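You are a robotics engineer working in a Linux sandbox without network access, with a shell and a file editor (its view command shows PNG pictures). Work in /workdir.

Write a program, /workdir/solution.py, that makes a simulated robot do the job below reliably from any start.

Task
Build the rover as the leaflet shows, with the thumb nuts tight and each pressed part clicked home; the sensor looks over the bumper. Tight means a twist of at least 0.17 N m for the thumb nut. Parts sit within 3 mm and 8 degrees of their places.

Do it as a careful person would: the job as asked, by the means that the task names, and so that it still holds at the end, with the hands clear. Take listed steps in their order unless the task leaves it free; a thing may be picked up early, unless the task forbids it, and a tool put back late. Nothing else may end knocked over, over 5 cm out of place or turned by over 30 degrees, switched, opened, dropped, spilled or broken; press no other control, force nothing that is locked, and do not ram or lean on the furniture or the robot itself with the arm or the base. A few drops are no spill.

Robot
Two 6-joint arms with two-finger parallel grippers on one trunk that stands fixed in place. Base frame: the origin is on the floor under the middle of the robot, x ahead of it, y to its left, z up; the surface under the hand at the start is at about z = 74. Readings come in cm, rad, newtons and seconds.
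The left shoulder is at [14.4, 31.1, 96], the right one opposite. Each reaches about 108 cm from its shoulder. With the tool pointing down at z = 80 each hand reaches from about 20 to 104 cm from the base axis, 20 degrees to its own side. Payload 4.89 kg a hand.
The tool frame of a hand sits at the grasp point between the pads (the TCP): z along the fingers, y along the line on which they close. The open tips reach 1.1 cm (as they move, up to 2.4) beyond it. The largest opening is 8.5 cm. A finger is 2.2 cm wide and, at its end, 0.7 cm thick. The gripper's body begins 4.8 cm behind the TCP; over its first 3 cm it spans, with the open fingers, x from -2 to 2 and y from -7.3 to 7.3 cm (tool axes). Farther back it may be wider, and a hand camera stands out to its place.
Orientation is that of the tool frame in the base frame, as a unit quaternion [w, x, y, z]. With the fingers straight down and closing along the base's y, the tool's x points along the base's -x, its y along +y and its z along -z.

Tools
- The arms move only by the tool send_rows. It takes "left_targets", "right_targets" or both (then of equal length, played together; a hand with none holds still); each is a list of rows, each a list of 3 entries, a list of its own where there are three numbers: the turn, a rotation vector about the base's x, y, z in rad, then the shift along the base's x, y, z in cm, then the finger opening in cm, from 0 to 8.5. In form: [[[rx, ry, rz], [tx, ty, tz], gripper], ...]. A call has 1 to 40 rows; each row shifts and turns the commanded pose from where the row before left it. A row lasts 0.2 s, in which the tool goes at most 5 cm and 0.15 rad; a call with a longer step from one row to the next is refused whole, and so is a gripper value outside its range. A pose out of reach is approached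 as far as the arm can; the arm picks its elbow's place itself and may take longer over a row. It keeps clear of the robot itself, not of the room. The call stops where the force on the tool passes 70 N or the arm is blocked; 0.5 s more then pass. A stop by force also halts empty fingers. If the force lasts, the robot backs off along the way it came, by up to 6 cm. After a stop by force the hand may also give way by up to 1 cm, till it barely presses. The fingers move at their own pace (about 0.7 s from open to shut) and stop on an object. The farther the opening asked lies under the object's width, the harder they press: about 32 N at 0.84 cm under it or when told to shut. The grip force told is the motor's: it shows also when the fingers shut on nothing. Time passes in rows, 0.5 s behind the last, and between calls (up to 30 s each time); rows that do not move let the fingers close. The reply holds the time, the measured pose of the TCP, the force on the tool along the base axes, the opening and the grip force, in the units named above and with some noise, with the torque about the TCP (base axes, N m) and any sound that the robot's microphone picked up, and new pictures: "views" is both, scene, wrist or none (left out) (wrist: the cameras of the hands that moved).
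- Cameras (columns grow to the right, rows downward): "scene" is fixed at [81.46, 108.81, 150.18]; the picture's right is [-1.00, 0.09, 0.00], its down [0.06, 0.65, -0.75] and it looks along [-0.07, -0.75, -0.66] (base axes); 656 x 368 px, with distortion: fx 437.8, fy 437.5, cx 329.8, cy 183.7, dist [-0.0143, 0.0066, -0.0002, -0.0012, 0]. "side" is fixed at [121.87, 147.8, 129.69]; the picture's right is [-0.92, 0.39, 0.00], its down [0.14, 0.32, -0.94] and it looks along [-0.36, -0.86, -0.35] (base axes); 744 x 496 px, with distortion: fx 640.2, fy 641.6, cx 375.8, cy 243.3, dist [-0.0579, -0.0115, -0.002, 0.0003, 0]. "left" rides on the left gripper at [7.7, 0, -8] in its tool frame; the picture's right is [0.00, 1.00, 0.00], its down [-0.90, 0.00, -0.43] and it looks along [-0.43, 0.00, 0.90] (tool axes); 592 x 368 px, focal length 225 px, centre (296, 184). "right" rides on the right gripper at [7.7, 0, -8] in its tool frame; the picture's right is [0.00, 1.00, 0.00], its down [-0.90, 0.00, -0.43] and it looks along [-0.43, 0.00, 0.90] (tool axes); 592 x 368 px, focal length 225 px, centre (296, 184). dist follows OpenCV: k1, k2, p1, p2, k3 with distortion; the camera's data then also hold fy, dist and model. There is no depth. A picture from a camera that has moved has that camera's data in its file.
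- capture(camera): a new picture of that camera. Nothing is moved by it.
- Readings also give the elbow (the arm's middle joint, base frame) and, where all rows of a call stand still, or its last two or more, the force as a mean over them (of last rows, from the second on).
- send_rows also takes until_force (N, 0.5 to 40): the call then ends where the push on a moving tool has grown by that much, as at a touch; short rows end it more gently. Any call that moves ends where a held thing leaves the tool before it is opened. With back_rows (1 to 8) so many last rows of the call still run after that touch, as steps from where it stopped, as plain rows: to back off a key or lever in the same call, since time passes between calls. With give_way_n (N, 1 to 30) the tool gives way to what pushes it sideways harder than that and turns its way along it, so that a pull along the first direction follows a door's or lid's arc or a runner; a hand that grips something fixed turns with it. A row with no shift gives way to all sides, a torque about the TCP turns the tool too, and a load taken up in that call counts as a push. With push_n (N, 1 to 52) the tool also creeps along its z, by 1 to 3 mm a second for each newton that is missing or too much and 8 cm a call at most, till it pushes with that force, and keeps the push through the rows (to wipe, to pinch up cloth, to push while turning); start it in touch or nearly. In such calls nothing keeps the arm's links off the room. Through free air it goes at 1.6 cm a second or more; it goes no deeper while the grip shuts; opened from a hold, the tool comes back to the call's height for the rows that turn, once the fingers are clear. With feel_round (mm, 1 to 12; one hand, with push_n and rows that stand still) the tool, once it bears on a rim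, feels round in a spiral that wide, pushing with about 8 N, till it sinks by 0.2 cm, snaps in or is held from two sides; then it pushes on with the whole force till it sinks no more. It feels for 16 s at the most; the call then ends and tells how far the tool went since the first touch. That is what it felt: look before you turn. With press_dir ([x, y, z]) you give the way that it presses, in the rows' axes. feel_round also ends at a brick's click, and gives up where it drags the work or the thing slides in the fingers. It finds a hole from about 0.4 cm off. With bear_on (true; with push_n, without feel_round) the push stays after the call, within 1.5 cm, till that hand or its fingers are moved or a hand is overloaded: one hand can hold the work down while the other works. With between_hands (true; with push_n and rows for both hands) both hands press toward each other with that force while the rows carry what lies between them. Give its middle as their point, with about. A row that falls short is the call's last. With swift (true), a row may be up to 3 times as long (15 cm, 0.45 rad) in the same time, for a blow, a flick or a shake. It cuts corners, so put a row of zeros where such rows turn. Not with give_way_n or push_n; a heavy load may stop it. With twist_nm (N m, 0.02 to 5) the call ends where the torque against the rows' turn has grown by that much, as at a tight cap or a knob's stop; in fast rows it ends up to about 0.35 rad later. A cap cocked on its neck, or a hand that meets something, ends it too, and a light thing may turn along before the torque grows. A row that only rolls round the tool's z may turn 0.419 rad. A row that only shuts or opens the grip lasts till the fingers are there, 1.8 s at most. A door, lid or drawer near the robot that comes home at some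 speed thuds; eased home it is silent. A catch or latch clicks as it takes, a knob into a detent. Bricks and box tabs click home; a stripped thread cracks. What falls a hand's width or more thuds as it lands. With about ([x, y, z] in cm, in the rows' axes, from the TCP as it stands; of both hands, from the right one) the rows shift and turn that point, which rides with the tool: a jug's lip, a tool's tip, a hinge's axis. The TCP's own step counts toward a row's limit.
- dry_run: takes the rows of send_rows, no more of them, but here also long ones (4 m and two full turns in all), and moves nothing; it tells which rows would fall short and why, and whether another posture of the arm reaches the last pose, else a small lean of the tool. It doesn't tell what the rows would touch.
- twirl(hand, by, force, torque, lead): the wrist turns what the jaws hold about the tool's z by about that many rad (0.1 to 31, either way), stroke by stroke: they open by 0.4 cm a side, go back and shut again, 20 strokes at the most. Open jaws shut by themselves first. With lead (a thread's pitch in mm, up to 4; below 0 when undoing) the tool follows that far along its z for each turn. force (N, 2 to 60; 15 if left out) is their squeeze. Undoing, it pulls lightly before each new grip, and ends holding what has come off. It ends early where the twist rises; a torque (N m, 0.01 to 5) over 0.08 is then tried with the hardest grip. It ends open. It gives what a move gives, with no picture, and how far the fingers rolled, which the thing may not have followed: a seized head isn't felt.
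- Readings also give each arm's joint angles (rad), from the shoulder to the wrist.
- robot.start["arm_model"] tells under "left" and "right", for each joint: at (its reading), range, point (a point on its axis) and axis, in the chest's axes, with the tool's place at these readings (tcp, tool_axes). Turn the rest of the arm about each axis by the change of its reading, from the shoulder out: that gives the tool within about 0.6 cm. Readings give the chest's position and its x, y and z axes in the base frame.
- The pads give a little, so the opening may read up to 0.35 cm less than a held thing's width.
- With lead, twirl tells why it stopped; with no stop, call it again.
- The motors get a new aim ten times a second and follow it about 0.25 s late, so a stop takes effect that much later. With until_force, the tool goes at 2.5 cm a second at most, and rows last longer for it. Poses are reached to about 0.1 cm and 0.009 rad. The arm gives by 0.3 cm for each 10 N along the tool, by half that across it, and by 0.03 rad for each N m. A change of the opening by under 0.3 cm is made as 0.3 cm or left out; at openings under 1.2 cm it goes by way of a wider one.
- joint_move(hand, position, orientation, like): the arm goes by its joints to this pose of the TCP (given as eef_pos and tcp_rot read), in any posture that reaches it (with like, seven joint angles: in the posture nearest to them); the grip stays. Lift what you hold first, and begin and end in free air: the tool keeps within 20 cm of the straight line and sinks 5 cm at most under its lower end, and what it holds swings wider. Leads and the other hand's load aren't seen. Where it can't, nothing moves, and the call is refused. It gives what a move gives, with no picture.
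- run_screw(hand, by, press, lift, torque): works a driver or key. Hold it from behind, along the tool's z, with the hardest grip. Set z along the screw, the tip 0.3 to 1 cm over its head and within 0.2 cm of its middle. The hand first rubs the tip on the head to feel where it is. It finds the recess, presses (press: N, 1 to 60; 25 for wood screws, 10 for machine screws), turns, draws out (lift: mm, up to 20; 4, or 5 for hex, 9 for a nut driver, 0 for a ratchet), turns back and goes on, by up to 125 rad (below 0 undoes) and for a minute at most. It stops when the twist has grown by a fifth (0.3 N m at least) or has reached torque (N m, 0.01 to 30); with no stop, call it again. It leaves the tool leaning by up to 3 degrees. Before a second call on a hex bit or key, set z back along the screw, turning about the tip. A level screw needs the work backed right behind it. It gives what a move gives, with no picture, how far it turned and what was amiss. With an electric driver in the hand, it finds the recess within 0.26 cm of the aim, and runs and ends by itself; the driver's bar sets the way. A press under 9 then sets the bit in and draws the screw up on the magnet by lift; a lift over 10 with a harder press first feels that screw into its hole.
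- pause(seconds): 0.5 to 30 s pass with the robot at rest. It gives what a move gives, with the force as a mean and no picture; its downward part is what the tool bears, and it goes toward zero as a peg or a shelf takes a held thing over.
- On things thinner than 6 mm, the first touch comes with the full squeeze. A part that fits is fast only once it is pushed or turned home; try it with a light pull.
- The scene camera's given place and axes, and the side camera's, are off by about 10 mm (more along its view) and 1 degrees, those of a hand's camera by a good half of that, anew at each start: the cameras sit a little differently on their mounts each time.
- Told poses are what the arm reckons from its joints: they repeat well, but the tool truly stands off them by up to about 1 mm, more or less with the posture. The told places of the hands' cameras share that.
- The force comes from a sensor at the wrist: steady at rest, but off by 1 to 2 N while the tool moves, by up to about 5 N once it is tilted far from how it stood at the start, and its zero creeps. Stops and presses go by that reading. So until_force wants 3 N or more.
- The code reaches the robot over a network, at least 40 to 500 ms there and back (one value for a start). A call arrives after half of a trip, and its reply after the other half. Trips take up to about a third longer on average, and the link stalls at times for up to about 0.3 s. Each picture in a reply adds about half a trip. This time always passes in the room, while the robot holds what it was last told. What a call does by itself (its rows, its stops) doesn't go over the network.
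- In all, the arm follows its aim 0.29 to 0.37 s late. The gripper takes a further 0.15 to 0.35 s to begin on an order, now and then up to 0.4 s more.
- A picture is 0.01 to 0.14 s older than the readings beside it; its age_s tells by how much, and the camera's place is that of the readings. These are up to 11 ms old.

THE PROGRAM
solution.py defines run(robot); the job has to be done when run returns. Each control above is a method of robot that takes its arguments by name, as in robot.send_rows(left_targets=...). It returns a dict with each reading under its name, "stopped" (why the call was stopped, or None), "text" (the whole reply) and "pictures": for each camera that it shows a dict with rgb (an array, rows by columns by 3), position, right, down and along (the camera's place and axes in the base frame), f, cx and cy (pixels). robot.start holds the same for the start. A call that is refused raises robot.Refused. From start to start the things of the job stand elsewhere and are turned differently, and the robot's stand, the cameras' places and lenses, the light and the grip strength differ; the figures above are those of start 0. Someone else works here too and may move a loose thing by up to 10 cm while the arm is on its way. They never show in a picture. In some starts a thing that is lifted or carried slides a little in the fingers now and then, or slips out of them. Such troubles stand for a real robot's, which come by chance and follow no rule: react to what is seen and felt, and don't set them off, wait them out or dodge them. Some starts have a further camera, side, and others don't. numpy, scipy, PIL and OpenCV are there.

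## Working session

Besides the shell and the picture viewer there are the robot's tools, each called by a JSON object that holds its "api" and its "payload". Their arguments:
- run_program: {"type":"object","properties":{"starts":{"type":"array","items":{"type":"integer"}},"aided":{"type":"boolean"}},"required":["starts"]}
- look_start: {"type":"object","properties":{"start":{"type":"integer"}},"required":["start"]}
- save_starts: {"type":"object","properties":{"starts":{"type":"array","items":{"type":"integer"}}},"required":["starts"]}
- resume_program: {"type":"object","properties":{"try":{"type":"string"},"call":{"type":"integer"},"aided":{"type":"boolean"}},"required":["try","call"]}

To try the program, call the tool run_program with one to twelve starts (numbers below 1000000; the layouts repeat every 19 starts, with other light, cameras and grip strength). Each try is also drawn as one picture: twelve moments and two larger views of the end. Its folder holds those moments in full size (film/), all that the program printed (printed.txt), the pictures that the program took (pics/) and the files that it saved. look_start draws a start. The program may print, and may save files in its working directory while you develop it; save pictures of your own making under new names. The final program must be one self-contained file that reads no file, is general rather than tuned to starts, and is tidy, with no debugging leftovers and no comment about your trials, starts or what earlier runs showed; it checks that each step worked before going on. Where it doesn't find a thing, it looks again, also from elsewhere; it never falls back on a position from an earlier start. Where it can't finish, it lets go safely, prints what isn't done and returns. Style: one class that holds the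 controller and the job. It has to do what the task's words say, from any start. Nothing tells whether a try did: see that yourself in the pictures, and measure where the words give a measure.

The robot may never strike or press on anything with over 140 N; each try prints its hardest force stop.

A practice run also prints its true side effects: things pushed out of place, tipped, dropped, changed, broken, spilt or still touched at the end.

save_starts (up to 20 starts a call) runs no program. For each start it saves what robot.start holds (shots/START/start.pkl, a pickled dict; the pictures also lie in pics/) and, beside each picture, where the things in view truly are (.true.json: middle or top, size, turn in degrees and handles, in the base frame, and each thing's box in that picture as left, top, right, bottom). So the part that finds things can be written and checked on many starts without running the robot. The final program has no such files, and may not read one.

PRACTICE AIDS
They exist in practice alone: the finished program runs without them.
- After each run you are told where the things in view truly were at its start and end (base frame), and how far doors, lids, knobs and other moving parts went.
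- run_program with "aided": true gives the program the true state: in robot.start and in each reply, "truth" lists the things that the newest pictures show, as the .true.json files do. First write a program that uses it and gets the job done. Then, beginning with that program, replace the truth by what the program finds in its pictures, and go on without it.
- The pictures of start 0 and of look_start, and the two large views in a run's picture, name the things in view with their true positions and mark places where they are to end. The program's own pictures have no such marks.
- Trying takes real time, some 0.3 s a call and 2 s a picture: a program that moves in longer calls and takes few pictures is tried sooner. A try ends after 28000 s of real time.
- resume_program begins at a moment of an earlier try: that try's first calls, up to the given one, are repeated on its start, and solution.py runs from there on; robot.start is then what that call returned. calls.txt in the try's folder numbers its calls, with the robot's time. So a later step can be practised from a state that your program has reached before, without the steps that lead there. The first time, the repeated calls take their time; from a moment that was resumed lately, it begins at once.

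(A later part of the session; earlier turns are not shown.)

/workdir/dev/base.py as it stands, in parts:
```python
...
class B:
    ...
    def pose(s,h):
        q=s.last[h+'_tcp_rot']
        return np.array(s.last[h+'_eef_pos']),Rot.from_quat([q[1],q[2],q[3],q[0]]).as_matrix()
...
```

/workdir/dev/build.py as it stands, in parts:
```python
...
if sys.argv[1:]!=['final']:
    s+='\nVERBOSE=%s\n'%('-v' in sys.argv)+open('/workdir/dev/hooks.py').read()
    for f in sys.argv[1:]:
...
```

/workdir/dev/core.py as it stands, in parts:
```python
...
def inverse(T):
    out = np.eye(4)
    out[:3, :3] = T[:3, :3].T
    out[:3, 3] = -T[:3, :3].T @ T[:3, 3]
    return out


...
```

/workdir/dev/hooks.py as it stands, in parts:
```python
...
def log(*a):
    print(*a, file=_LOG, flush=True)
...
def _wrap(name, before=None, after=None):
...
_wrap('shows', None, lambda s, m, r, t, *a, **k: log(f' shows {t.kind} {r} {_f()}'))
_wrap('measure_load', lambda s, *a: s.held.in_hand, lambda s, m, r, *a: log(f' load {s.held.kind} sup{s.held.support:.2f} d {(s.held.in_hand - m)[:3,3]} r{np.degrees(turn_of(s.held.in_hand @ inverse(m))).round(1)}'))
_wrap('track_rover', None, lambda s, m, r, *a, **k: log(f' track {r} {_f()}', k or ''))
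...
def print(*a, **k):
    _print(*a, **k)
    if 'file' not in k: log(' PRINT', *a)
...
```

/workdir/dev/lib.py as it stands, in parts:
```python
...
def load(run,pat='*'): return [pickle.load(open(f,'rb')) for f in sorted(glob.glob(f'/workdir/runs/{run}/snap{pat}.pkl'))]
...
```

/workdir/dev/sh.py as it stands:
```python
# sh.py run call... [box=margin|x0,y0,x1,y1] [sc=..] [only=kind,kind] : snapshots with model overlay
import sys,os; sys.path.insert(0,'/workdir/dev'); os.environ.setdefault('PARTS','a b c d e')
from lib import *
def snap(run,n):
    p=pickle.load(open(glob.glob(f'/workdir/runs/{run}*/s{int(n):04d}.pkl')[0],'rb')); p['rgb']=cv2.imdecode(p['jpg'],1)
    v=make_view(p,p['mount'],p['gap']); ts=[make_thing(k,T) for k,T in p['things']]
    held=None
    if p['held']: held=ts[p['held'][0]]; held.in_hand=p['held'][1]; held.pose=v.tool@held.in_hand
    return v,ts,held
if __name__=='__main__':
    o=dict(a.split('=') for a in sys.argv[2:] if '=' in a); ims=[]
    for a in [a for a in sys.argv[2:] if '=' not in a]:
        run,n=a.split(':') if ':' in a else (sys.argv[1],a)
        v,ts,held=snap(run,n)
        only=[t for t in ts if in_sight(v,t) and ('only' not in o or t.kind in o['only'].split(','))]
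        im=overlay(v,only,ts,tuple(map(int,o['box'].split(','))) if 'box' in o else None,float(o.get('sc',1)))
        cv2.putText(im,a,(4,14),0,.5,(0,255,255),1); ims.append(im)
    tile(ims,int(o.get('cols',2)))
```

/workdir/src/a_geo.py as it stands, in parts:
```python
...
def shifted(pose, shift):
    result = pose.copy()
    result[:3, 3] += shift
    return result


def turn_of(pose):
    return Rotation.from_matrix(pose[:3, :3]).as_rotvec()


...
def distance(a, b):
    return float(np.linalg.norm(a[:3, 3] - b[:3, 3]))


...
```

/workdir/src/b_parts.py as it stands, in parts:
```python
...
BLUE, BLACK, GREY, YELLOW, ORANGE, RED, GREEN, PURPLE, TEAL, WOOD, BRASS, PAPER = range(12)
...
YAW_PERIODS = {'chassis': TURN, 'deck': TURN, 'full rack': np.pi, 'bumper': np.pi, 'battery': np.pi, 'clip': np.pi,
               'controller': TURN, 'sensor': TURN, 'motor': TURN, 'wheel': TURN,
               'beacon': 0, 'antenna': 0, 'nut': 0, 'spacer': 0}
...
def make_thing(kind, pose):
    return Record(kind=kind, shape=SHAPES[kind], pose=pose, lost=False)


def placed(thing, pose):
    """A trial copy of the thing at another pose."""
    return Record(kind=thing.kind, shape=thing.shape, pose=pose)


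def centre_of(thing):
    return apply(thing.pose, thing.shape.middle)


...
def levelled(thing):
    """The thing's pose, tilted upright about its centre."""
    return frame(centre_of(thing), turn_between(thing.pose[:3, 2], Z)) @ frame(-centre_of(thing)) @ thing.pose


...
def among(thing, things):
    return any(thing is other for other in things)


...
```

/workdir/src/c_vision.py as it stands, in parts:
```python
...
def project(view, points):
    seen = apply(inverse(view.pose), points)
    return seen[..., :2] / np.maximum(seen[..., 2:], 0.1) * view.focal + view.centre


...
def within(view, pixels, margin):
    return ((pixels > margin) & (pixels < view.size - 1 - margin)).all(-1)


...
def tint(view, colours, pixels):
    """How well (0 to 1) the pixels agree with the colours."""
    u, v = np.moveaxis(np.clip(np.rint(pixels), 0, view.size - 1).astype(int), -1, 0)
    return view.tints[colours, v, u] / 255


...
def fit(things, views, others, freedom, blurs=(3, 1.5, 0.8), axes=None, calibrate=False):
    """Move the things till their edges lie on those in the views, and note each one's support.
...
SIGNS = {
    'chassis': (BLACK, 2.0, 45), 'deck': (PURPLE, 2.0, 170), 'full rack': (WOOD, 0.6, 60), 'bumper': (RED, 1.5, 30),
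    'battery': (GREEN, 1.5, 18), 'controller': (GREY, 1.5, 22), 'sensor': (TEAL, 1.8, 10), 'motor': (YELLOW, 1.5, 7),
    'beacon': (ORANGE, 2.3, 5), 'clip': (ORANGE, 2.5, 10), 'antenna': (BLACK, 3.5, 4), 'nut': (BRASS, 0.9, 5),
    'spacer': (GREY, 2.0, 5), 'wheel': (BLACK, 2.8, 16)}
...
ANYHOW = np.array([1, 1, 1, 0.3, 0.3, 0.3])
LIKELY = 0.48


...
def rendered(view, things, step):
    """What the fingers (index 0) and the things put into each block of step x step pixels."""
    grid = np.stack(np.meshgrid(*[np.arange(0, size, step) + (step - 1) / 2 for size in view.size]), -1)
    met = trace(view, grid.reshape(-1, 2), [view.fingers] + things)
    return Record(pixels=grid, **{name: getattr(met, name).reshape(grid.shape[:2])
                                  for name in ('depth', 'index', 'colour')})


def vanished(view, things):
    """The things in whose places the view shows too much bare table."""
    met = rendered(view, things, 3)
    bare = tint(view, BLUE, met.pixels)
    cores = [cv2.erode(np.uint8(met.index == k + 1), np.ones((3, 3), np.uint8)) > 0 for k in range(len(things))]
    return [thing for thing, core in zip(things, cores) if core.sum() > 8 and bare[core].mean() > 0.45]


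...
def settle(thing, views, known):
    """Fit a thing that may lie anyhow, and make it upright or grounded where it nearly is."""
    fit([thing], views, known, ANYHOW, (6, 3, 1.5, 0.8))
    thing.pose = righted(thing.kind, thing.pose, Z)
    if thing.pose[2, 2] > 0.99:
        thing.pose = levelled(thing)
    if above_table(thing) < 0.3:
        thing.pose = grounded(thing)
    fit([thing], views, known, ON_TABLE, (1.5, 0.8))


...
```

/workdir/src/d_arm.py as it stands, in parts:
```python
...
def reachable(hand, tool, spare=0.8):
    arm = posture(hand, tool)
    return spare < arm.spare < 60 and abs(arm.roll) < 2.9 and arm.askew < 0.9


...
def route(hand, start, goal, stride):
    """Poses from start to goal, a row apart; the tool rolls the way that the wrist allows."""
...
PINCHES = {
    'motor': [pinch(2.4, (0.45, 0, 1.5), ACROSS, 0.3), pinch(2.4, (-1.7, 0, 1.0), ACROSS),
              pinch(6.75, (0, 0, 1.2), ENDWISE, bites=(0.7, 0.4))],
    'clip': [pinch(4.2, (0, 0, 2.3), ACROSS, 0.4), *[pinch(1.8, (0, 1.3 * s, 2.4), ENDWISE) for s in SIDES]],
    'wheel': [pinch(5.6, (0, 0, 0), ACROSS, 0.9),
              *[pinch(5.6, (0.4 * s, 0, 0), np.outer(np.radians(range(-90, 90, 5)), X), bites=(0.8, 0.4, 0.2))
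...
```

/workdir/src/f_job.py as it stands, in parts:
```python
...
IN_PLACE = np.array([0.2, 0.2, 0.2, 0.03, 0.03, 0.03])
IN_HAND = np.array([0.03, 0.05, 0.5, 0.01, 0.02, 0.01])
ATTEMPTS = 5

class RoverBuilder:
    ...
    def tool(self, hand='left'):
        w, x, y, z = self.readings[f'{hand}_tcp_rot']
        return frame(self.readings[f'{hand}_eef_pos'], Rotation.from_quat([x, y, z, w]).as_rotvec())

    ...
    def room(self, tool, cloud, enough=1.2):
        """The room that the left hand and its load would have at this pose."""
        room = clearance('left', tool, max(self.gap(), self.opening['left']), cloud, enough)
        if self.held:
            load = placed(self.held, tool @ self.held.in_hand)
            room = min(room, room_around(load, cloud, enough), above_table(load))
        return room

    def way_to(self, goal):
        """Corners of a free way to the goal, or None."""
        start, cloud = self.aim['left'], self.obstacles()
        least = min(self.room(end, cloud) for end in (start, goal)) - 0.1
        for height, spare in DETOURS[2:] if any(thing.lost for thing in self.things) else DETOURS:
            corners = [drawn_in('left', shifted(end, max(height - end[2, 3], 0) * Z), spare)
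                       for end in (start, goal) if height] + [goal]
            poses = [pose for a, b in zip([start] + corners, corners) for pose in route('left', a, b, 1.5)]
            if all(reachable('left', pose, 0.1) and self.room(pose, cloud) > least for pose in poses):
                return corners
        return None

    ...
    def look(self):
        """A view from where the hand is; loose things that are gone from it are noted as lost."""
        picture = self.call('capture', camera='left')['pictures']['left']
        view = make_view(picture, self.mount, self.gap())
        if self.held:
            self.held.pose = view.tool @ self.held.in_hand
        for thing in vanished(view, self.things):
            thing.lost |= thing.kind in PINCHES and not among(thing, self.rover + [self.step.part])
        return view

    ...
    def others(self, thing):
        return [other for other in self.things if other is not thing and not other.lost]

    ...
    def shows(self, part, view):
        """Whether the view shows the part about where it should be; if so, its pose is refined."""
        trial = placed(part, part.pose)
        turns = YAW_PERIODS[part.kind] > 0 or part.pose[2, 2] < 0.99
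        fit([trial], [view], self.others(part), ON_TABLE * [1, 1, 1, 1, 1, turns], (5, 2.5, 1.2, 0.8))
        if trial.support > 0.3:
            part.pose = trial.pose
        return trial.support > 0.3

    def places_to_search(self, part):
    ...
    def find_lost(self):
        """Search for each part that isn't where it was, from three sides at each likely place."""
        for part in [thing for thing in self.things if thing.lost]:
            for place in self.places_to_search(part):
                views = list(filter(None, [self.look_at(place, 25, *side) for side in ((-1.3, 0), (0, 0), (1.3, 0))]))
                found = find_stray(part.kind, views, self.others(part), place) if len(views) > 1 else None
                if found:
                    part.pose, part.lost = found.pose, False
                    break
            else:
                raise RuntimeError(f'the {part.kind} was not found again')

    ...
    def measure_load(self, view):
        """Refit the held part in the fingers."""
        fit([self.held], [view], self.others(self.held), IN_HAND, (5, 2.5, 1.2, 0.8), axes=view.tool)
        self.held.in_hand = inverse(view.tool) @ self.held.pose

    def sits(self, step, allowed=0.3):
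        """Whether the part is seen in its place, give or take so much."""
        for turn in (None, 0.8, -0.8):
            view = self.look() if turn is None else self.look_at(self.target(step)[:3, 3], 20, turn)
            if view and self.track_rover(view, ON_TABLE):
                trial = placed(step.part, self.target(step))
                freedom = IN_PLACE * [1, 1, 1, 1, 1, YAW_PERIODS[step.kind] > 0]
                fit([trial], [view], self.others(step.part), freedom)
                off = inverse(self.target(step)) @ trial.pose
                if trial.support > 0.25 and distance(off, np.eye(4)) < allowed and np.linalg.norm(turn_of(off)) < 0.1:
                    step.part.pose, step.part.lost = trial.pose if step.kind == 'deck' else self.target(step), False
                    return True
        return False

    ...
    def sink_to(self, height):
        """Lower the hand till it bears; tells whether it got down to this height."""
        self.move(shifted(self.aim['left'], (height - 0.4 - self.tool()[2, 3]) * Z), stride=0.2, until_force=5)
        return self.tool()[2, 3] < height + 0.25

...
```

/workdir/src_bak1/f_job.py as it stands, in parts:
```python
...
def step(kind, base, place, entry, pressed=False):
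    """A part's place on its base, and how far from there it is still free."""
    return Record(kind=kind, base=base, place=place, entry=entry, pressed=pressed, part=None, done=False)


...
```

```bash
cd /workdir && python3 - <<'E'
def sub(p,a,b):
    s=open(p).read(); assert s.count(a)==1,(p,a,s.count(a)); open(p,'w').write(s.replace(a,b))
J='src/f_job.py'; V='src/c_vision.py'; B='src/b_parts.py'; D='src/d_arm.py'
sub(J,"""IN_HAND = np.array([0.03, 0.05, 0.5, 0.01, 0.02, 0.01])
""","""HELD_FIRMLY = np.array([0.1, 0.05, 0.02, 0.003, 0.003, 0.01])
HELD_LOOSELY = np.array([0.04, 0.05, 0.5, 0.01, 0.04, 0.01])
""")
sub(J,'''        """Refit the held part in the fingers."""
        fit([self.held], [view], self.others(self.held), IN_HAND, (5, 2.5, 1.2, 0.8), axes=view.tool)
        self.held.in_hand = inverse(view.tool) @ self.held.pose
''','''        """Refit the held part in the fingers; it counts as having slid only if that fits clearly better."""
        part = self.held
        firm, *slid = (placed(part, shifted(part.pose, -way * Z)) for way in (0, 0, 0.4, 0.8))
        fit([firm], [view], self.others(part), HELD_FIRMLY, (1.5, 0.8), axes=view.tool)
        fit(slid, [view], self.others(part), HELD_LOOSELY, (3, 1.5, 0.8), axes=view.tool)
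        firm.support += 0.1 * (distance(firm.pose, part.pose) < 0.15)
        part.pose = max([firm] + slid, key=lambda trial: trial.support).pose
        part.in_hand = inverse(view.tool) @ part.pose
''')
sub(J,"return self.tool()[2, 3] < height + 0.25","return self.tool()[2, 3] < height + 0.35")
sub(J,'''        if trial.support > 0.3:
            part.pose = trial.pose
        return trial.support > 0.3
''','''        if trial.support > SEEN:
            part.pose = trial.pose
        return trial.support > SEEN
''')
sub(J,"if trial.support > 0.25 and","if trial.support > SEEN and")
sub(V,"LIKELY = 0.48\n","# The least likeness by which a thing counts as found, and the least support by which it is still seen.\nLIKELY, SEEN = 0.48, 0.22\n")
sub(J,'''        least = min(self.room(end, cloud) for end in (start, goal)) - 0.1
''','''        ends = [(end, self.room(end, cloud)) for end in (start, goal)]

        def free(pose):
            least = min(1.2, *(room + 0.2 * max(distance(pose, end) - 4, 0) for end, room in ends)) - 0.1
            return reachable('left', pose, 0.1) and self.room(pose, cloud) > least

''')
sub(J,'''            poses = [pose for a, b in zip([start] + corners, corners) for pose in route('left', a, b, 1.5)]
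            if all(reachable('left', pose, 0.1) and self.room(pose, cloud) > least for pose in poses):
''','''            if all(free(pose) for a, b in zip([start] + corners, corners) for pose in route('left', a, b, 1.5)):
''')
sub(J,'''        """Corners of a free way to the goal, or None."""''','''        """Corners of a free way to the goal, or None; only near its ends may it be as narrow as they are."""''')
# vanished
sub(V,'''    """The things in whose places the view shows too much bare table."""
    met = rendered(view, things, 3)
    bare = tint(view, BLUE, met.pixels)
    cores = [cv2.erode(np.uint8(met.index == k + 1), np.ones((3, 3), np.uint8)) > 0 for k in range(len(things))]
    return [thing for thing, core in zip(things, cores) if core.sum() > 8 and bare[core].mean() > 0.45]
''','''    """The parts in whose places the view shows bare table instead of their telling colour."""
    met = rendered(view, things, 3)
    bare = tint(view, BLUE, met.pixels)
    for k, thing in enumerate(things):
        if thing.kind in SIGNS and within(view, project(view, centre_of(thing)), 10):
            own = np.uint8((met.index == k + 1) & (met.colour == SIGNS[thing.kind][0]))
            core = cv2.erode(own, np.ones((3, 3), np.uint8)) > 0
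            if core.sum() > 6 and bare[core].mean() > 0.45:
                yield thing
''')
sub(J,"thing.lost |= thing.kind in PINCHES and not among(thing, self.rover + [self.step.part])","thing.lost |= not (thing.trusted or among(thing, self.rover + [self.step.part]))")
sub(J,'''                    part.pose, part.lost = found.pose, False
''','''                    part.pose, part.lost, part.trusted = found.pose, False, distance(found.pose, part.pose) < 0.3
''')
sub(B,"pose=pose, lost=False)","pose=pose, lost=False, trusted=kind not in YAW_PERIODS or kind == 'full rack')")
sub(V,"""    if thing.pose[2, 2] > 0.99:
        thing.pose = levelled(thing)""","""    if np.linalg.norm(thing.pose[:3, 2] - Z) * thing.shape.radius < 0.5:
        thing.pose = levelled(thing)""")
H='dev/hooks.py'
sub(H,"""_wrap('measure_load', lambda s, *a: s.held.in_hand, lambda s, m, r, *a: log(f' load {s.held.kind} sup{s.held.support:.2f} d {(s.held.in_hand - m)[:3,3]} r{np.degrees(turn_of(s.held.in_hand @ inverse(m))).round(1)}'))""",
"""_KIND = {'gear motor':'motor','rover battery':'battery','spacer':'spacer','rover deck':'deck','motor clip':'clip','rover wheel':'wheel','bumper':'bumper','thumb nut':'nut'}
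def _true(s, t):
    c = [np.array(x['centre']) for x in s.readings.get('truth') or [] if _KIND.get(x['name'], x['name'].split()[-1].replace('aerial', 'antenna')) == t.kind]
    return f"true{min((x - centre_of(t) for x in c), key=np.linalg.norm) @ s.tool()[:3, :3]}" if c else ''
_wrap('measure_load', lambda s, *a: s.held.in_hand, lambda s, m, r, *a: log(f' load {s.held.kind} d {(s.held.in_hand - m)[:3,3]} r{np.degrees(turn_of(s.held.in_hand @ inverse(m))).round(1)}', _true(s, s.held), 'SLID' if distance(s.held.in_hand, m) > .2 else ''))
_wrap('sink_to', None, lambda s, m, r, h: log(f' sink {s.held.kind} {s.tool()[2,3] - h:.2f}'))""")
E
python3 dev/build.py && python3 - <<'E'
import json,glob
d=json.load(open(sorted(glob.glob('/workdir/shots/0/pics/*scene*.true.json'))[0]))
print(str(d)[:600])
E
PARTS='a b c' python3 dev/sh.py x 020_start37:77 020_start37:73 020_start37:71 020_start37:268 only=none sc=3 box=200,100,400,260 cols=2
```

```text
{'time_s': 0.0, 'things': [{'name': 'rover chassis', 'centre': [82.7, 34.1, 77.4], 'size': [11.9, 18.1, 6.9], 'yaw': -110.0, 'tilt': 0, 'foot_top_z': [74.0, 80.9], 'box': [246, 198, 335, 253]}, {'name': 'gear motor', 'centre': [94.0, 44.2, 75.2], 'size': [2.4, 2.4, 6.8], 'yaw': 45.0, 'tilt': 90, 'foot_top_z': [74.0, 76.4], 'box': [228, 251, 256, 275]}, {'name': 'gear motor', 'centre': [100.0, 42.1, 75.2], 'size': [2.4, 2.4, 6.8], 'yaw': 25.0, 'tilt': 90, 'foot_top_z': [74.0, 76.4], 'box': [196, 249, 228, 271]}, {'name': 'rover battery', 'centre': [105.6, 60.3, 75.1], 'size': [7.0, 3.4, 2.2], '
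```

{"api": "run_program", "payload": {"starts": [39,40,41,42,44,46,48,49,50,51,52,53], "aided": true}}

```text
start 39: the program ran to its end; ended at 1214 s after 489 calls; force stops 0; side effects: none; picture: runs/021_start39/film.png
truly, at the start (base frame, cm): rover chassis middle [83.5, 30.6, 77.4], turned -142.0 degrees; gear motor middle [99.6, 31.8, 75.2], turned 65.0 degrees; gear motor middle [94.9, 40.3, 75.2], turned 62.0 degrees; rover battery middle [104.1, 60.0, 75.1], turned -164.0 degrees; spacer middle [66.9, 27.5, 75.8], turned -97.0 degrees; spacer middle [60.0, 24.6, 75.8], turned -165.0 degrees; spacer middle [58.0, 30.4, 75.8], turned -137.0 degrees; rover deck middle [71.6, 14.5, 76.3], turned -142.0 degrees; motor clip middle [92.9, 48.4, 75.5], turned -131.0 degrees; rover wheel middle [111.6, 51.8, 77.6], turned -49.0 degrees; motor clip middle [84.5, 48.3, 75.5], turned -109.0 degrees; rover wheel middle [107.2, 48.3, 77.6], turned -49.0 degrees; bumper middle [92.8, 59.8, 75.1], turned -116.0 degrees; thumb nut middle [57.4, 17.1, 74.6], turned -144.0 degrees; thumb nut middle [49.3, 14.4, 74.6], turned -144.0 degrees; thumb nut middle [43.2, 2.4, 74.6], turned -153.0 degrees
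truly, at the end (base frame, cm): rover chassis middle [83.5, 30.2, 77.4], turned -142.0 degrees; gear motor middle [80.2, 28.0, 76.8], turned -138.0 degrees; gear motor middle [86.5, 32.9, 76.8], turned -143.0 degrees; rover battery middle [86.1, 26.7, 76.5], turned 38.0 degrees; spacer middle [88.3, 24.0, 77.2], turned -146.0 degrees; spacer middle [76.8, 31.3, 77.2], turned 148.0 degrees; spacer middle [84.1, 36.8, 77.2], turned 166.0 degrees; rover deck middle [84.4, 29.0, 79.8], turned -143.0 degrees; motor clip middle [79.7, 27.7, 77.0], turned -142.0 degrees; rover wheel middle [89.0, 34.8, 76.8], turned -52.0 degrees; motor clip middle [86.9, 33.2, 77.0], turned -142.0 degrees; rover wheel middle [77.7, 26.1, 76.8], turned -52.0 degrees; bumper middle [78.7, 36.4, 76.6], turned -142.0 degrees; thumb nut middle [88.3, 24.0, 80.0], turned -161.0 degrees; thumb nut middle [84.1, 36.9, 80.0], turned -149.0 degrees; thumb nut middle [76.8, 31.3, 80.0], turned -143.0 degrees
The rover is built.

start 40: the program ran to its end; ended at 790 s after 368 calls; force stops 0; side effects: none; picture: runs/021_start40/film.png
truly, at the start (base frame, cm): rover chassis middle [85.0, 31.7, 77.4], turned -155.0 degrees; gear motor middle [95.2, 41.5, 75.2], turned 41.0 degrees; gear motor middle [107.5, 32.4, 75.2], turned 35.0 degrees; rover battery middle [99.5, 59.4, 75.1], turned -142.0 degrees; spacer middle [69.3, 37.7, 75.8], turned -135.0 degrees; spacer middle [66.9, 27.3, 75.8], turned -134.0 degrees; spacer middle [62.8, 31.8, 75.8], turned -118.0 degrees; rover deck middle [74.5, 14.5, 76.3], turned -105.0 degrees; motor clip middle [95.3, 51.2, 75.5], turned -111.0 degrees; rover wheel middle [111.1, 55.1, 77.6], turned -28.0 degrees; motor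 clip middle [77.0, 44.4, 75.5], turned -132.0 degrees; rover wheel middle [108.2, 50.3, 77.6], turned -28.0 degrees; bumper middle [81.0, 52.2, 75.1], turned -131.0 degrees; thumb nut middle [58.6, 19.2, 74.6], turned -146.0 degrees; thumb nut middle [46.8, 16.3, 74.6], turned -131.0 degrees; thumb nut middle [46.3, 10.6, 74.6], turned -147.0 degrees
truly, at the end (base frame, cm): rover chassis middle [84.7, 31.6, 77.4], turned -153.0 degrees; gear motor middle [88.1, 33.8, 76.8], turned 27.0 degrees; gear motor middle [81.0, 30.2, 76.8], turned 26.0 degrees; rover battery middle [86.7, 27.8, 76.5], turned 27.0 degrees; spacer middle [88.2, 24.7, 77.2], turned 149.0 degrees; spacer middle [78.4, 34.0, 77.2], turned 166.0 degrees; spacer middle [86.6, 38.1, 77.2], turned 170.0 degrees; rover deck middle [85.4, 30.5, 79.8], turned -153.0 degrees; motor clip middle [80.5, 29.9, 77.0], turned -153.0 degrees; rover wheel middle [90.9, 35.2, 76.8], turned -63.0 degrees; motor clip middle [88.6, 34.0, 77.0], turned -153.0 degrees; rover wheel middle [78.2, 28.8, 76.8], turned 116.0 degrees; bumper middle [81.2, 38.7, 76.6], turned -154.0 degrees; thumb nut middle [58.6, 19.2, 74.6], turned -146.0 degrees; thumb nut middle [86.6, 38.1, 80.0], turned 131.0 degrees; thumb nut middle [46.3, 10.5, 74.6], turned -147.0 degrees
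Setback: the nut slipped out of the fingers.
Setback: the nut came off its stud.
Setback: the nut came off its stud.
Setback: the nut came off its stud.
Setback: the nut came off its stud.
Stopped, as the nut could not be fitted. Not done: nut, nut, nut, sensor, controller, beacon, antenna.

start 41: the program ran to its end; ended at 1298 s after 472 calls; force stops 0; side effects: none; picture: runs/021_start41/film.png
truly, at the start (base frame, cm): rover chassis middle [81.5, 32.4, 77.4], turned -145.0 degrees; gear motor middle [95.4, 43.5, 75.2], turned 63.0 degrees; gear motor middle [105.0, 38.9, 75.2], turned 45.0 degrees; rover battery middle [99.1, 56.3, 75.1], turned -139.0 degrees; spacer middle [64.9, 35.4, 75.8], turned -103.0 degrees; spacer middle [58.1, 27.6, 75.8], turned -113.0 degrees; spacer middle [53.0, 24.7, 75.8], turned -131.0 degrees; rover deck middle [70.2, 19.7, 76.3], turned -155.0 degrees; motor clip middle [87.7, 40.5, 75.5], turned -136.0 degrees; rover wheel middle [113.0, 53.5, 77.6], turned -62.0 degrees; motor clip middle [96.1, 35.2, 75.5], turned -154.0 degrees; rover wheel middle [107.9, 51.2, 77.6], turned -62.0 degrees; bumper middle [89.6, 58.7, 75.1], turned -148.0 degrees; thumb nut middle [50.7, 18.8, 74.6], turned -149.0 degrees; thumb nut middle [47.2, 14.3, 74.6], turned -129.0 degrees; thumb nut middle [45.7, 8.7, 74.6], turned -127.0 degrees
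truly, at the end (base frame, cm): rover chassis middle [80.7, 32.6, 77.4], turned -146.0 degrees; gear motor middle [83.9, 35.2, 76.8], turned 33.0 degrees; gear motor middle [77.2, 30.7, 76.8], turned 37.0 degrees; rover battery middle [83.2, 29.0, 76.5], turned 34.0 degrees; spacer middle [85.1, 26.0, 77.2], turned -169.0 degrees; spacer middle [74.1, 34.2, 77.2], turned -171.0 degrees; spacer middle [81.8, 39.2, 77.2], turned -179.0 degrees; rover deck middle [81.4, 31.5, 79.8], turned -146.0 degrees; motor clip middle [84.3, 35.4, 77.0], turned -146.0 degrees; rover wheel middle [86.5, 36.9, 76.8], turned -56.0 degrees; motor clip middle [76.8, 30.4, 77.0], turned -147.0 degrees; rover wheel middle [74.6, 29.0, 76.8], turned -56.0 degrees; bumper middle [76.4, 39.1, 76.6], turned -146.0 degrees; thumb nut middle [74.2, 34.2, 80.0], turned -161.0 degrees; thumb nut middle [81.8, 39.3, 80.0], turned -137.0 degrees; thumb nut middle [85.1, 26.1, 80.0], turned -124.0 degrees
The rover is built.

start 42: the program ran to its end; ended at 1351 s after 489 calls; force stops 0; side effects: none; picture: runs/021_start42/film.png
truly, at the start (base frame, cm): rover chassis middle [82.9, 27.6, 77.4], turned -162.0 degrees; gear motor middle [95.4, 44.0, 75.2], turned 68.0 degrees; gear motor middle [105.4, 35.7, 75.2], turned 16.0 degrees; rover battery middle [98.2, 57.4, 75.1], turned -143.0 degrees; spacer middle [71.1, 39.3, 75.8], turned -144.0 degrees; spacer middle [63.8, 32.0, 75.8], turned -128.0 degrees; spacer middle [66.1, 26.7, 75.8], turned -142.0 degrees; rover deck middle [69.2, 11.9, 76.3], turned -135.0 degrees; motor clip middle [95.8, 35.6, 75.5], turned -133.0 degrees; rover wheel middle [110.6, 52.3, 77.6], turned -69.0 degrees; motor clip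 middle [84.5, 47.0, 75.5], turned -123.0 degrees; rover wheel middle [105.3, 50.6, 77.6], turned -69.0 degrees; bumper middle [88.1, 57.4, 75.1], turned -151.0 degrees; thumb nut middle [58.7, 21.7, 74.6], turned -130.0 degrees; thumb nut middle [50.2, 20.6, 74.6], turned -137.0 degrees; thumb nut middle [45.2, 13.7, 74.6], turned -124.0 degrees
truly, at the end (base frame, cm): rover chassis middle [82.8, 27.8, 77.4], turned -164.0 degrees; gear motor middle [86.6, 29.2, 76.8], turned 16.0 degrees; gear motor middle [78.8, 27.0, 76.8], turned 16.0 degrees; rover battery middle [84.0, 23.6, 76.5], turned 16.0 degrees; spacer middle [84.9, 20.3, 77.2], turned 128.0 degrees; spacer middle [85.8, 33.8, 77.2], turned 149.0 degrees; spacer middle [77.0, 31.4, 77.2], turned 150.0 degrees; rover deck middle [83.1, 26.5, 79.8], turned -165.0 degrees; motor clip middle [78.3, 26.9, 77.0], turned -164.0 degrees; rover wheel middle [89.6, 30.1, 76.8], turned -74.0 degrees; motor clip middle [87.0, 29.4, 77.0], turned -164.0 degrees; rover wheel middle [75.8, 26.2, 76.8], turned -74.0 degrees; bumper middle [80.6, 35.4, 76.6], turned -164.0 degrees; thumb nut middle [84.9, 20.2, 80.0], turned -164.0 degrees; thumb nut middle [77.0, 31.3, 80.0], turned -154.0 degrees; thumb nut middle [85.8, 33.8, 80.0], turned -140.0 degrees
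The rover is built.

start 44: the program ran to its end; ended at 1277 s after 480 calls; force stops 0; side effects: none; picture: runs/021_start44/film.png
truly, at the start (base frame, cm): rover chassis middle [83.0, 30.6, 77.4], turned -158.0 degrees; gear motor middle [92.3, 42.7, 75.2], turned 48.0 degrees; gear motor middle [102.0, 34.4, 75.2], turned 71.0 degrees; rover battery middle [102.9, 62.3, 75.1], turned -144.0 degrees; spacer middle [65.1, 22.5, 75.8], turned -126.0 degrees; spacer middle [57.1, 28.7, 75.8], turned -121.0 degrees; spacer middle [67.8, 25.4, 75.8], turned -165.0 degrees; rover deck middle [75.8, 7.2, 76.3], turned -158.0 degrees; motor clip middle [97.5, 46.2, 75.5], turned -135.0 degrees; rover wheel middle [110.6, 52.9, 77.6], turned -64.0 degrees; motor clip middle [86.3, 49.3, 75.5], turned -161.0 degrees; rover wheel middle [105.4, 50.8, 77.6], turned -64.0 degrees; bumper middle [89.4, 59.7, 75.1], turned -130.0 degrees; thumb nut middle [52.6, 18.8, 74.6], turned -129.0 degrees; thumb nut middle [60.1, 20.6, 74.6], turned -131.0 degrees; thumb nut middle [41.7, 9.3, 74.6], turned -105.0 degrees
truly, at the end (base frame, cm): rover chassis middle [83.0, 30.4, 77.4], turned -159.0 degrees; gear motor middle [86.6, 32.2, 76.8], turned 21.0 degrees; gear motor middle [79.1, 29.3, 76.8], turned 21.0 degrees; rover battery middle [84.6, 26.4, 76.5], turned 22.0 degrees; spacer middle [76.9, 33.3, 77.2], turned 148.0 degrees; spacer middle [85.5, 36.7, 77.2], turned 172.0 degrees; spacer middle [85.8, 23.2, 77.2], turned 133.0 degrees; rover deck middle [83.4, 29.2, 79.8], turned -159.0 degrees; motor clip middle [78.6, 29.1, 77.0], turned -159.0 degrees; rover wheel middle [89.5, 33.3, 76.8], turned -68.0 degrees; motor clip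 middle [87.0, 32.4, 77.0], turned -159.0 degrees; rover wheel middle [76.2, 28.1, 76.8], turned -68.0 degrees; bumper middle [80.1, 37.7, 76.6], turned -159.0 degrees; thumb nut middle [76.9, 33.4, 80.0], turned -136.0 degrees; thumb nut middle [85.8, 23.1, 80.0], turned -156.0 degrees; thumb nut middle [85.5, 36.7, 80.0], turned -94.0 degrees
The rover is built.

start 46: the program ran to its end; ended at 309 s after 157 calls; force stops 0; side effects: none; picture: runs/021_start46/film.png
truly, at the start (base frame, cm): rover chassis middle [85.5, 32.0, 77.4], turned -161.0 degrees; gear motor middle [96.9, 43.3, 75.2], turned 48.0 degrees; gear motor middle [104.1, 38.1, 75.2], turned 32.0 degrees; rover battery middle [103.7, 61.9, 75.1], turned -168.0 degrees; spacer middle [70.6, 37.1, 75.8], turned -140.0 degrees; spacer middle [65.4, 37.3, 75.8], turned -152.0 degrees; spacer middle [55.2, 25.2, 75.8], turned -132.0 degrees; rover deck middle [67.6, 19.6, 76.3], turned -151.0 degrees; motor clip middle [82.3, 51.4, 75.5], turned -159.0 degrees; rover wheel middle [110.4, 52.2, 77.6], turned -39.0 degrees; motor clip middle [90.9, 51.2, 75.5], turned -133.0 degrees; rover wheel middle [106.7, 48.0, 77.6], turned -39.0 degrees; bumper middle [94.6, 63.6, 75.1], turned -118.0 degrees; thumb nut middle [48.9, 21.0, 74.6], turned -130.0 degrees; thumb nut middle [47.9, 15.1, 74.6], turned -134.0 degrees; thumb nut middle [43.3, 7.4, 74.6], turned -146.0 degrees
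truly, at the end (base frame, cm): rover chassis middle [85.4, 32.0, 77.4], turned -161.0 degrees; gear motor middle [89.1, 33.6, 76.8], turned 19.0 degrees; gear motor middle [112.7, 36.8, 75.2], turned -18.0 degrees; rover battery middle [103.7, 61.9, 75.1], turned -168.0 degrees; spacer middle [70.6, 37.1, 75.8], turned -140.0 degrees; spacer middle [65.4, 37.3, 75.8], turned -152.0 degrees; spacer middle [55.2, 25.2, 75.8], turned -132.0 degrees; rover deck middle [67.6, 19.6, 76.3], turned -151.0 degrees; motor clip middle [82.3, 51.4, 75.5], turned -159.0 degrees; rover wheel middle [110.4, 52.2, 77.6], turned -39.0 degrees; motor clip middle [90.9, 51.2, 75.5], turned -133.0 degrees; rover wheel middle [106.7, 48.0, 77.6], turned -39.0 degrees; bumper middle [94.6, 63.6, 75.1], turned -118.0 degrees; thumb nut middle [48.9, 21.0, 74.6], turned -130.0 degrees; thumb nut middle [47.9, 15.1, 74.6], turned -134.0 degrees; thumb nut middle [43.3, 7.4, 74.6], turned -146.0 degrees
Setback: the motor is out of reach.
Setback: the motor was not found again.
Setback: the motor was not found again.
Setback: the motor was not found again.
Setback: the motor was not found again.
Stopped, as the motor could not be fitted. Not done: motor, clip, clip, wheel, wheel, bumper, battery, spacer, spacer, spacer, deck, nut, nut, nut, sensor, controller, beacon, antenna.

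start 48: the program ran to its end; ended at 56 s after 26 calls; force stops 0; side effects: none; picture: runs/021_start48/film.png
truly, at the start (base frame, cm): rover chassis middle [80.9, 32.3, 77.4], turned -148.0 degrees; gear motor middle [91.9, 40.2, 75.2], turned 64.0 degrees; gear motor middle [103.9, 37.1, 75.2], turned 81.0 degrees; rover battery middle [102.5, 59.7, 75.1], turned -117.0 degrees; spacer middle [63.9, 36.6, 75.8], turned -148.0 degrees; spacer middle [60.6, 33.4, 75.8], turned -129.0 degrees; spacer middle [59.2, 25.8, 75.8], turned -127.0 degrees; rover deck middle [69.1, 18.7, 76.3], turned -132.0 degrees; motor clip middle [92.2, 51.3, 75.5], turned -122.0 degrees; rover wheel middle [112.7, 51.4, 77.6], turned -65.0 degrees; motor clip middle [85.7, 50.4, 75.5], turned -147.0 degrees; rover wheel middle [107.5, 49.3, 77.6], turned -65.0 degrees; bumper middle [93.9, 61.1, 75.1], turned -133.0 degrees; thumb nut middle [53.0, 19.4, 74.6], turned -129.0 degrees; thumb nut middle [48.4, 12.3, 74.6], turned -132.0 degrees; thumb nut middle [46.8, 17.9, 74.6], turned -153.0 degrees
truly, at the end (base frame, cm): rover chassis middle [80.9, 32.3, 77.4], turned -148.0 degrees; gear motor middle [91.9, 40.2, 75.2], turned 64.0 degrees; gear motor middle [103.9, 37.1, 75.2], turned 81.0 degrees; rover battery middle [102.5, 59.7, 75.1], turned -117.0 degrees; spacer middle [63.9, 36.6, 75.8], turned -148.0 degrees; spacer middle [60.6, 33.4, 75.8], turned -129.0 degrees; spacer middle [59.2, 25.8, 75.8], turned -127.0 degrees; rover deck middle [69.1, 18.7, 76.3], turned -132.0 degrees; motor clip middle [92.2, 51.3, 75.5], turned -122.0 degrees; rover wheel middle [112.7, 51.4, 77.6], turned -65.0 degrees; motor clip middle [85.7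, 50.4, 75.5], turned -147.0 degrees; rover wheel middle [107.5, 49.3, 77.6], turned -65.0 degrees; bumper middle [93.9, 61.1, 75.1], turned -133.0 degrees; thumb nut middle [53.0, 19.4, 74.6], turned -129.0 degrees; thumb nut middle [48.4, 12.3, 74.6], turned -132.0 degrees; thumb nut middle [46.8, 17.9, 74.6], turned -153.0 degrees
Stopped, as no full rack was found. Not done: motor, motor, clip, clip, wheel, wheel, bumper, battery, spacer, spacer, spacer, deck, nut, nut, nut, sensor, controller, beacon, antenna.

start 49: the program ran to its end; ended at 695 s after 436 calls; force stops 0; side effects: none; picture: runs/021_start49/film.png
truly, at the start (base frame, cm): rover chassis middle [85.5, 29.2, 77.4], turned -141.0 degrees; gear motor middle [93.6, 42.5, 75.2], turned 70.0 degrees; gear motor middle [102.6, 34.0, 75.2], turned 38.0 degrees; rover battery middle [98.6, 56.9, 75.1], turned -146.0 degrees; spacer middle [63.3, 33.9, 75.8], turned -151.0 degrees; spacer middle [57.1, 28.1, 75.8], turned -116.0 degrees; spacer middle [53.7, 26.4, 75.8], turned -141.0 degrees; rover deck middle [68.8, 20.2, 76.3], turned -112.0 degrees; motor clip middle [84.5, 50.4, 75.5], turned -146.0 degrees; rover wheel middle [112.5, 54.4, 77.6], turned -62.0 degrees; motor clip middle [81.6, 44.8, 75.5], turned -156.0 degrees; rover wheel middle [107.5, 52.0, 77.6], turned -62.0 degrees; bumper middle [91.8, 57.6, 75.1], turned -134.0 degrees; thumb nut middle [49.8, 21.1, 74.6], turned -130.0 degrees; thumb nut middle [46.2, 17.6, 74.6], turned -133.0 degrees; thumb nut middle [43.8, 9.3, 74.6], turned -131.0 degrees
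truly, at the end (base frame, cm): rover chassis middle [85.7, 29.3, 77.4], turned -141.0 degrees; gear motor middle [88.6, 32.1, 76.8], turned 40.0 degrees; gear motor middle [82.4, 26.9, 76.8], turned 39.0 degrees; rover battery middle [76.9, 40.5, 75.1], turned -120.0 degrees; spacer middle [63.3, 33.9, 75.8], turned -151.0 degrees; spacer middle [57.1, 28.1, 75.8], turned -116.0 degrees; spacer middle [53.7, 26.4, 75.8], turned -141.0 degrees; rover deck middle [68.8, 20.2, 76.3], turned -112.0 degrees; motor clip middle [82.0, 26.7, 77.0], turned -141.0 degrees; rover wheel middle [91.0, 34.1, 76.8], turned -51.0 degrees; motor clip middle [89.0, 32.4, 77.0], turned -141.0 degrees; rover wheel middle [80.0, 25.0, 76.8], turned -51.0 degrees; bumper middle [80.7, 35.3, 76.6], turned -141.0 degrees; thumb nut middle [49.8, 21.1, 74.6], turned -130.0 degrees; thumb nut middle [46.2, 17.6, 74.6], turned -133.0 degrees; thumb nut middle [43.8, 9.3, 74.6], turned -131.0 degrees
Setback: the battery could not be lined up.
Setback: the battery could not be lined up.
Setback: the battery could not be lined up.
Setback: the battery could not be lined up.
Setback: the battery could not be lined up.
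Stopped, as the battery could not be fitted. Not done: battery, spacer, spacer, spacer, deck, nut, nut, nut, sensor, controller, beacon, antenna.

start 50: the program ran to its end; ended at 1294 s after 454 calls; force stops 0; side effects: none; picture: runs/021_start50/film.png
truly, at the start (base frame, cm): rover chassis middle [79.8, 31.9, 77.4], turned -118.0 degrees; gear motor middle [97.1, 45.1, 75.2], turned 62.0 degrees; gear motor middle [103.8, 40.3, 75.2], turned 77.0 degrees; rover battery middle [100.9, 58.5, 75.1], turned -144.0 degrees; spacer middle [69.1, 27.2, 75.8], turned -136.0 degrees; spacer middle [64.4, 29.4, 75.8], turned -125.0 degrees; spacer middle [57.5, 23.7, 75.8], turned -173.0 degrees; rover deck middle [66.7, 16.3, 76.3], turned -133.0 degrees; motor clip middle [95.6, 37.6, 75.5], turned -142.0 degrees; rover wheel middle [111.5, 53.1, 77.6], turned -71.0 degrees; motor clip middle [89.4, 42.3, 75.5], turned -115.0 degrees; rover wheel middle [106.1, 51.6, 77.6], turned -71.0 degrees; bumper middle [84.2, 52.1, 75.1], turned -108.0 degrees; thumb nut middle [50.9, 20.6, 74.6], turned -142.0 degrees; thumb nut middle [45.3, 16.0, 74.6], turned -144.0 degrees; thumb nut middle [47.5, 11.4, 74.6], turned -136.0 degrees
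truly, at the end (base frame, cm): rover chassis middle [79.4, 31.6, 77.4], turned -118.0 degrees; gear motor middle [81.0, 35.3, 76.8], turned 59.0 degrees; gear motor middle [77.2, 28.2, 76.8], turned 65.0 degrees; rover battery middle [83.2, 29.6, 76.5], turned -119.0 degrees; spacer middle [86.3, 27.9, 77.2], turned 137.0 degrees; spacer middle [72.8, 29.9, 77.2], turned -157.0 degrees; spacer middle [77.2, 38.0, 77.2], turned 173.0 degrees; rover deck middle [80.6, 30.9, 79.8], turned -118.0 degrees; motor clip middle [77.0, 27.8, 77.0], turned -118.0 degrees; rover wheel middle [82.5, 38.1, 76.8], turned -28.0 degrees; motor clip middle [81.2, 35.7, 77.0], turned -118.0 degrees; rover wheel middle [75.7, 25.5, 76.8], turned -28.0 degrees; bumper middle [72.5, 35.3, 76.6], turned -118.0 degrees; thumb nut middle [72.9, 29.9, 80.0], turned -158.0 degrees; thumb nut middle [77.2, 38.0, 80.0], turned -143.0 degrees; thumb nut middle [86.3, 27.9, 80.0], turned -134.0 degrees
Setback: the sensor slipped out of the fingers.
Setback: the sensor is out of reach.
Setback: the sensor is out of reach.
Setback: the sensor is out of reach.
Setback: the sensor is out of reach.
Stopped, as the sensor could not be fitted. Not done: sensor, controller, beacon, antenna.

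start 51: the program ran to its end; ended at 946 s after 481 calls; force stops 0; side effects: none; picture: runs/021_start51/film.png
truly, at the start (base frame, cm): rover chassis middle [83.0, 27.7, 77.4], turned -117.0 degrees; gear motor middle [101.1, 30.7, 75.2], turned 25.0 degrees; gear motor middle [94.6, 40.4, 75.2], turned 65.0 degrees; rover battery middle [101.0, 54.7, 75.1], turned -142.0 degrees; spacer middle [68.8, 33.1, 75.8], turned -112.0 degrees; spacer middle [60.7, 32.7, 75.8], turned -114.0 degrees; spacer middle [55.3, 24.9, 75.8], turned -134.0 degrees; rover deck middle [66.4, 17.5, 76.3], turned -151.0 degrees; motor clip middle [81.8, 51.1, 75.5], turned -165.0 degrees; rover wheel middle [111.1, 53.1, 77.6], turned -37.0 degrees; motor clip middle [82.2, 44.6, 75.5], turned -139.0 degrees; rover wheel middle [107.4, 48.8, 77.6], turned -37.0 degrees; bumper middle [91.3, 62.4, 75.1], turned -140.0 degrees; thumb nut middle [50.3, 19.3, 74.6], turned -122.0 degrees; thumb nut middle [45.6, 17.3, 74.6], turned -140.0 degrees; thumb nut middle [42.1, 4.3, 74.6], turned -154.0 degrees
truly, at the end (base frame, cm): rover chassis middle [83.0, 27.6, 77.4], turned -118.0 degrees; gear motor middle [80.9, 24.2, 76.8], turned -118.0 degrees; gear motor middle [84.6, 31.4, 76.8], turned -117.0 degrees; rover battery middle [89.0, 40.5, 75.1], turned 120.0 degrees; spacer middle [68.8, 33.1, 75.8], turned -112.0 degrees; spacer middle [60.7, 32.7, 75.8], turned -114.0 degrees; spacer middle [55.3, 24.9, 75.8], turned -134.0 degrees; rover deck middle [66.4, 17.5, 76.3], turned -151.0 degrees; motor clip middle [80.6, 23.8, 77.0], turned -118.0 degrees; rover wheel middle [86.1, 34.1, 76.8], turned -28.0 degrees; motor clip middle [84.8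, 31.7, 77.0], turned -117.0 degrees; rover wheel middle [79.5, 21.4, 76.8], turned 152.0 degrees; bumper middle [76.1, 31.3, 76.6], turned -118.0 degrees; thumb nut middle [50.3, 19.3, 74.6], turned -122.0 degrees; thumb nut middle [45.6, 17.3, 74.6], turned -140.0 degrees; thumb nut middle [42.1, 4.3, 74.6], turned -154.0 degrees
Setback: the battery could not be lined up.
Setback: the battery could not be lined up.
Setback: the battery could not be lined up.
Setback: the battery could not be lined up.
Setback: the battery could not be lined up.
Stopped, as the battery could not be fitted. Not done: battery, spacer, spacer, spacer, deck, nut, nut, nut, sensor, controller, beacon, antenna.

start 52: the program ran to its end; ended at 1144 s after 545 calls; force stops 0; side effects: none; picture: runs/021_start52/film.png
truly, at the start (base frame, cm): rover chassis middle [85.9, 30.1, 77.4], turned -120.0 degrees; gear motor middle [96.9, 46.3, 75.2], turned 57.0 degrees; gear motor middle [102.2, 35.7, 75.2], turned 19.0 degrees; rover battery middle [102.2, 58.5, 75.1], turned -137.0 degrees; spacer middle [65.3, 34.9, 75.8], turned -122.0 degrees; spacer middle [60.0, 26.9, 75.8], turned -156.0 degrees; spacer middle [55.9, 28.7, 75.8], turned -144.0 degrees; rover deck middle [67.6, 17.3, 76.3], turned -107.0 degrees; motor clip middle [95.0, 38.1, 75.5], turned -157.0 degrees; rover wheel middle [111.7, 56.2, 77.6], turned -35.0 degrees; motor clip middle [91.2, 42.9, 75.5], turned -130.0 degrees; rover wheel middle [108.2, 51.8, 77.6], turned -35.0 degrees; bumper middle [90.5, 60.9, 75.1], turned -137.0 degrees; thumb nut middle [52.2, 20.0, 74.6], turned -157.0 degrees; thumb nut middle [47.1, 17.0, 74.6], turned -142.0 degrees; thumb nut middle [43.7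, 8.8, 74.6], turned -132.0 degrees
truly, at the end (base frame, cm): rover chassis middle [85.7, 29.6, 77.4], turned -120.0 degrees; gear motor middle [87.5, 33.3, 76.8], turned 60.0 degrees; gear motor middle [83.4, 26.3, 76.8], turned 61.0 degrees; rover battery middle [89.5, 27.5, 76.5], turned 60.0 degrees; spacer middle [92.5, 25.7, 77.3], turned -160.0 degrees; spacer middle [79.1, 28.1, 77.3], turned -171.0 degrees; spacer middle [83.7, 36.0, 77.3], turned -173.0 degrees; rover deck middle [85.9, 49.5, 74.7], turned 180.0 degrees; motor clip middle [83.2, 25.9, 77.0], turned -120.0 degrees; rover wheel middle [89.0, 36.0, 76.8], turned -30.0 degrees; motor clip middle [87.7, 33.7, 77.0], turned -120.0 degrees; rover wheel middle [81.9, 23.6, 76.8], turned 150.0 degrees; bumper middle [78.9, 33.5, 76.6], turned -120.0 degrees; thumb nut middle [52.2, 20.0, 74.6], turned -157.0 degrees; thumb nut middle [47.1, 17.0, 74.6], turned -142.0 degrees; thumb nut middle [43.7, 8.8, 74.6], turned -132.0 degrees
Setback: the deck could not be lined up.
Setback: the deck could not be lined up.
Setback: the deck could not be lined up.
Setback: the deck could not be lined up.
Setback: the deck could not be lined up.
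Stopped, as the deck could not be fitted. Not done: deck, nut, nut, nut, sensor, controller, beacon, antenna.

start 53: the program ran to its end; ended at 1456 s after 639 calls; force stops 0; side effects: none; picture: runs/021_start53/film.png
truly, at the start (base frame, cm): rover chassis middle [82.7, 27.9, 77.4], turned -118.0 degrees; gear motor middle [90.4, 39.7, 75.2], turned 47.0 degrees; gear motor middle [101.6, 23.8, 75.2], turned 69.0 degrees; rover battery middle [101.1, 58.4, 75.1], turned -138.0 degrees; spacer middle [64.3, 35.3, 75.8], turned -138.0 degrees; spacer middle [55.7, 28.2, 75.8], turned -117.0 degrees; spacer middle [60.5, 32.3, 75.8], turned -151.0 degrees; rover deck middle [66.2, 15.7, 76.3], turned -131.0 degrees; motor clip middle [93.1, 48.3, 75.5], turned -134.0 degrees; rover wheel middle [108.7, 54.0, 77.6], turned -51.0 degrees; motor clip middle [98.7, 45.2, 75.5], turned -137.0 degrees; rover wheel middle [104.1, 50.7, 77.6], turned -51.0 degrees; bumper middle [84.7, 53.3, 75.1], turned -121.0 degrees; thumb nut middle [52.0, 16.8, 74.6], turned -136.0 degrees; thumb nut middle [46.1, 17.7, 74.6], turned -119.0 degrees; thumb nut middle [40.0, 7.9, 74.6], turned -167.0 degrees
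truly, at the end (base frame, cm): rover chassis middle [82.8, 27.5, 77.4], turned -122.0 degrees; gear motor middle [84.7, 31.1, 76.8], turned 56.0 degrees; gear motor middle [80.5, 24.2, 76.8], turned -32.0 degrees; rover battery middle [86.7, 25.2, 76.5], turned -122.0 degrees; spacer middle [89.5, 23.4, 77.2], turned -177.0 degrees; spacer middle [81.0, 34.0, 77.2], turned -154.0 degrees; spacer middle [76.2, 26.2, 77.2], turned 178.0 degrees; rover deck middle [84.0, 26.7, 79.8], turned -122.0 degrees; motor clip middle [84.9, 31.5, 77.0], turned -121.0 degrees; rover wheel middle [86.3, 33.7, 76.8], turned -31.0 degrees; motor clip middle [80.2, 23.8, 77.0], turned -122.0 degrees; rover wheel middle [78.8, 21.6, 76.8], turned -31.0 degrees; bumper middle [76.2, 31.6, 76.6], turned -122.0 degrees; thumb nut middle [89.5, 23.3, 80.0], turned -131.0 degrees; thumb nut middle [81.1, 34.0, 80.0], turned -135.0 degrees; thumb nut middle [76.2, 26.2, 80.0], turned -168.0 degrees
Setback: the motor slipped out of the fingers.
Setback: the deck slipped out of the fingers.
Setback: the left hand was stopped: stopped in row 7 (left hand): the force on the tool changed by as much as was asked; the commanded pose now lies on the row's line, as far along as the tool got.
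Setback: the antenna would not go into its place.
The rover is built.
```

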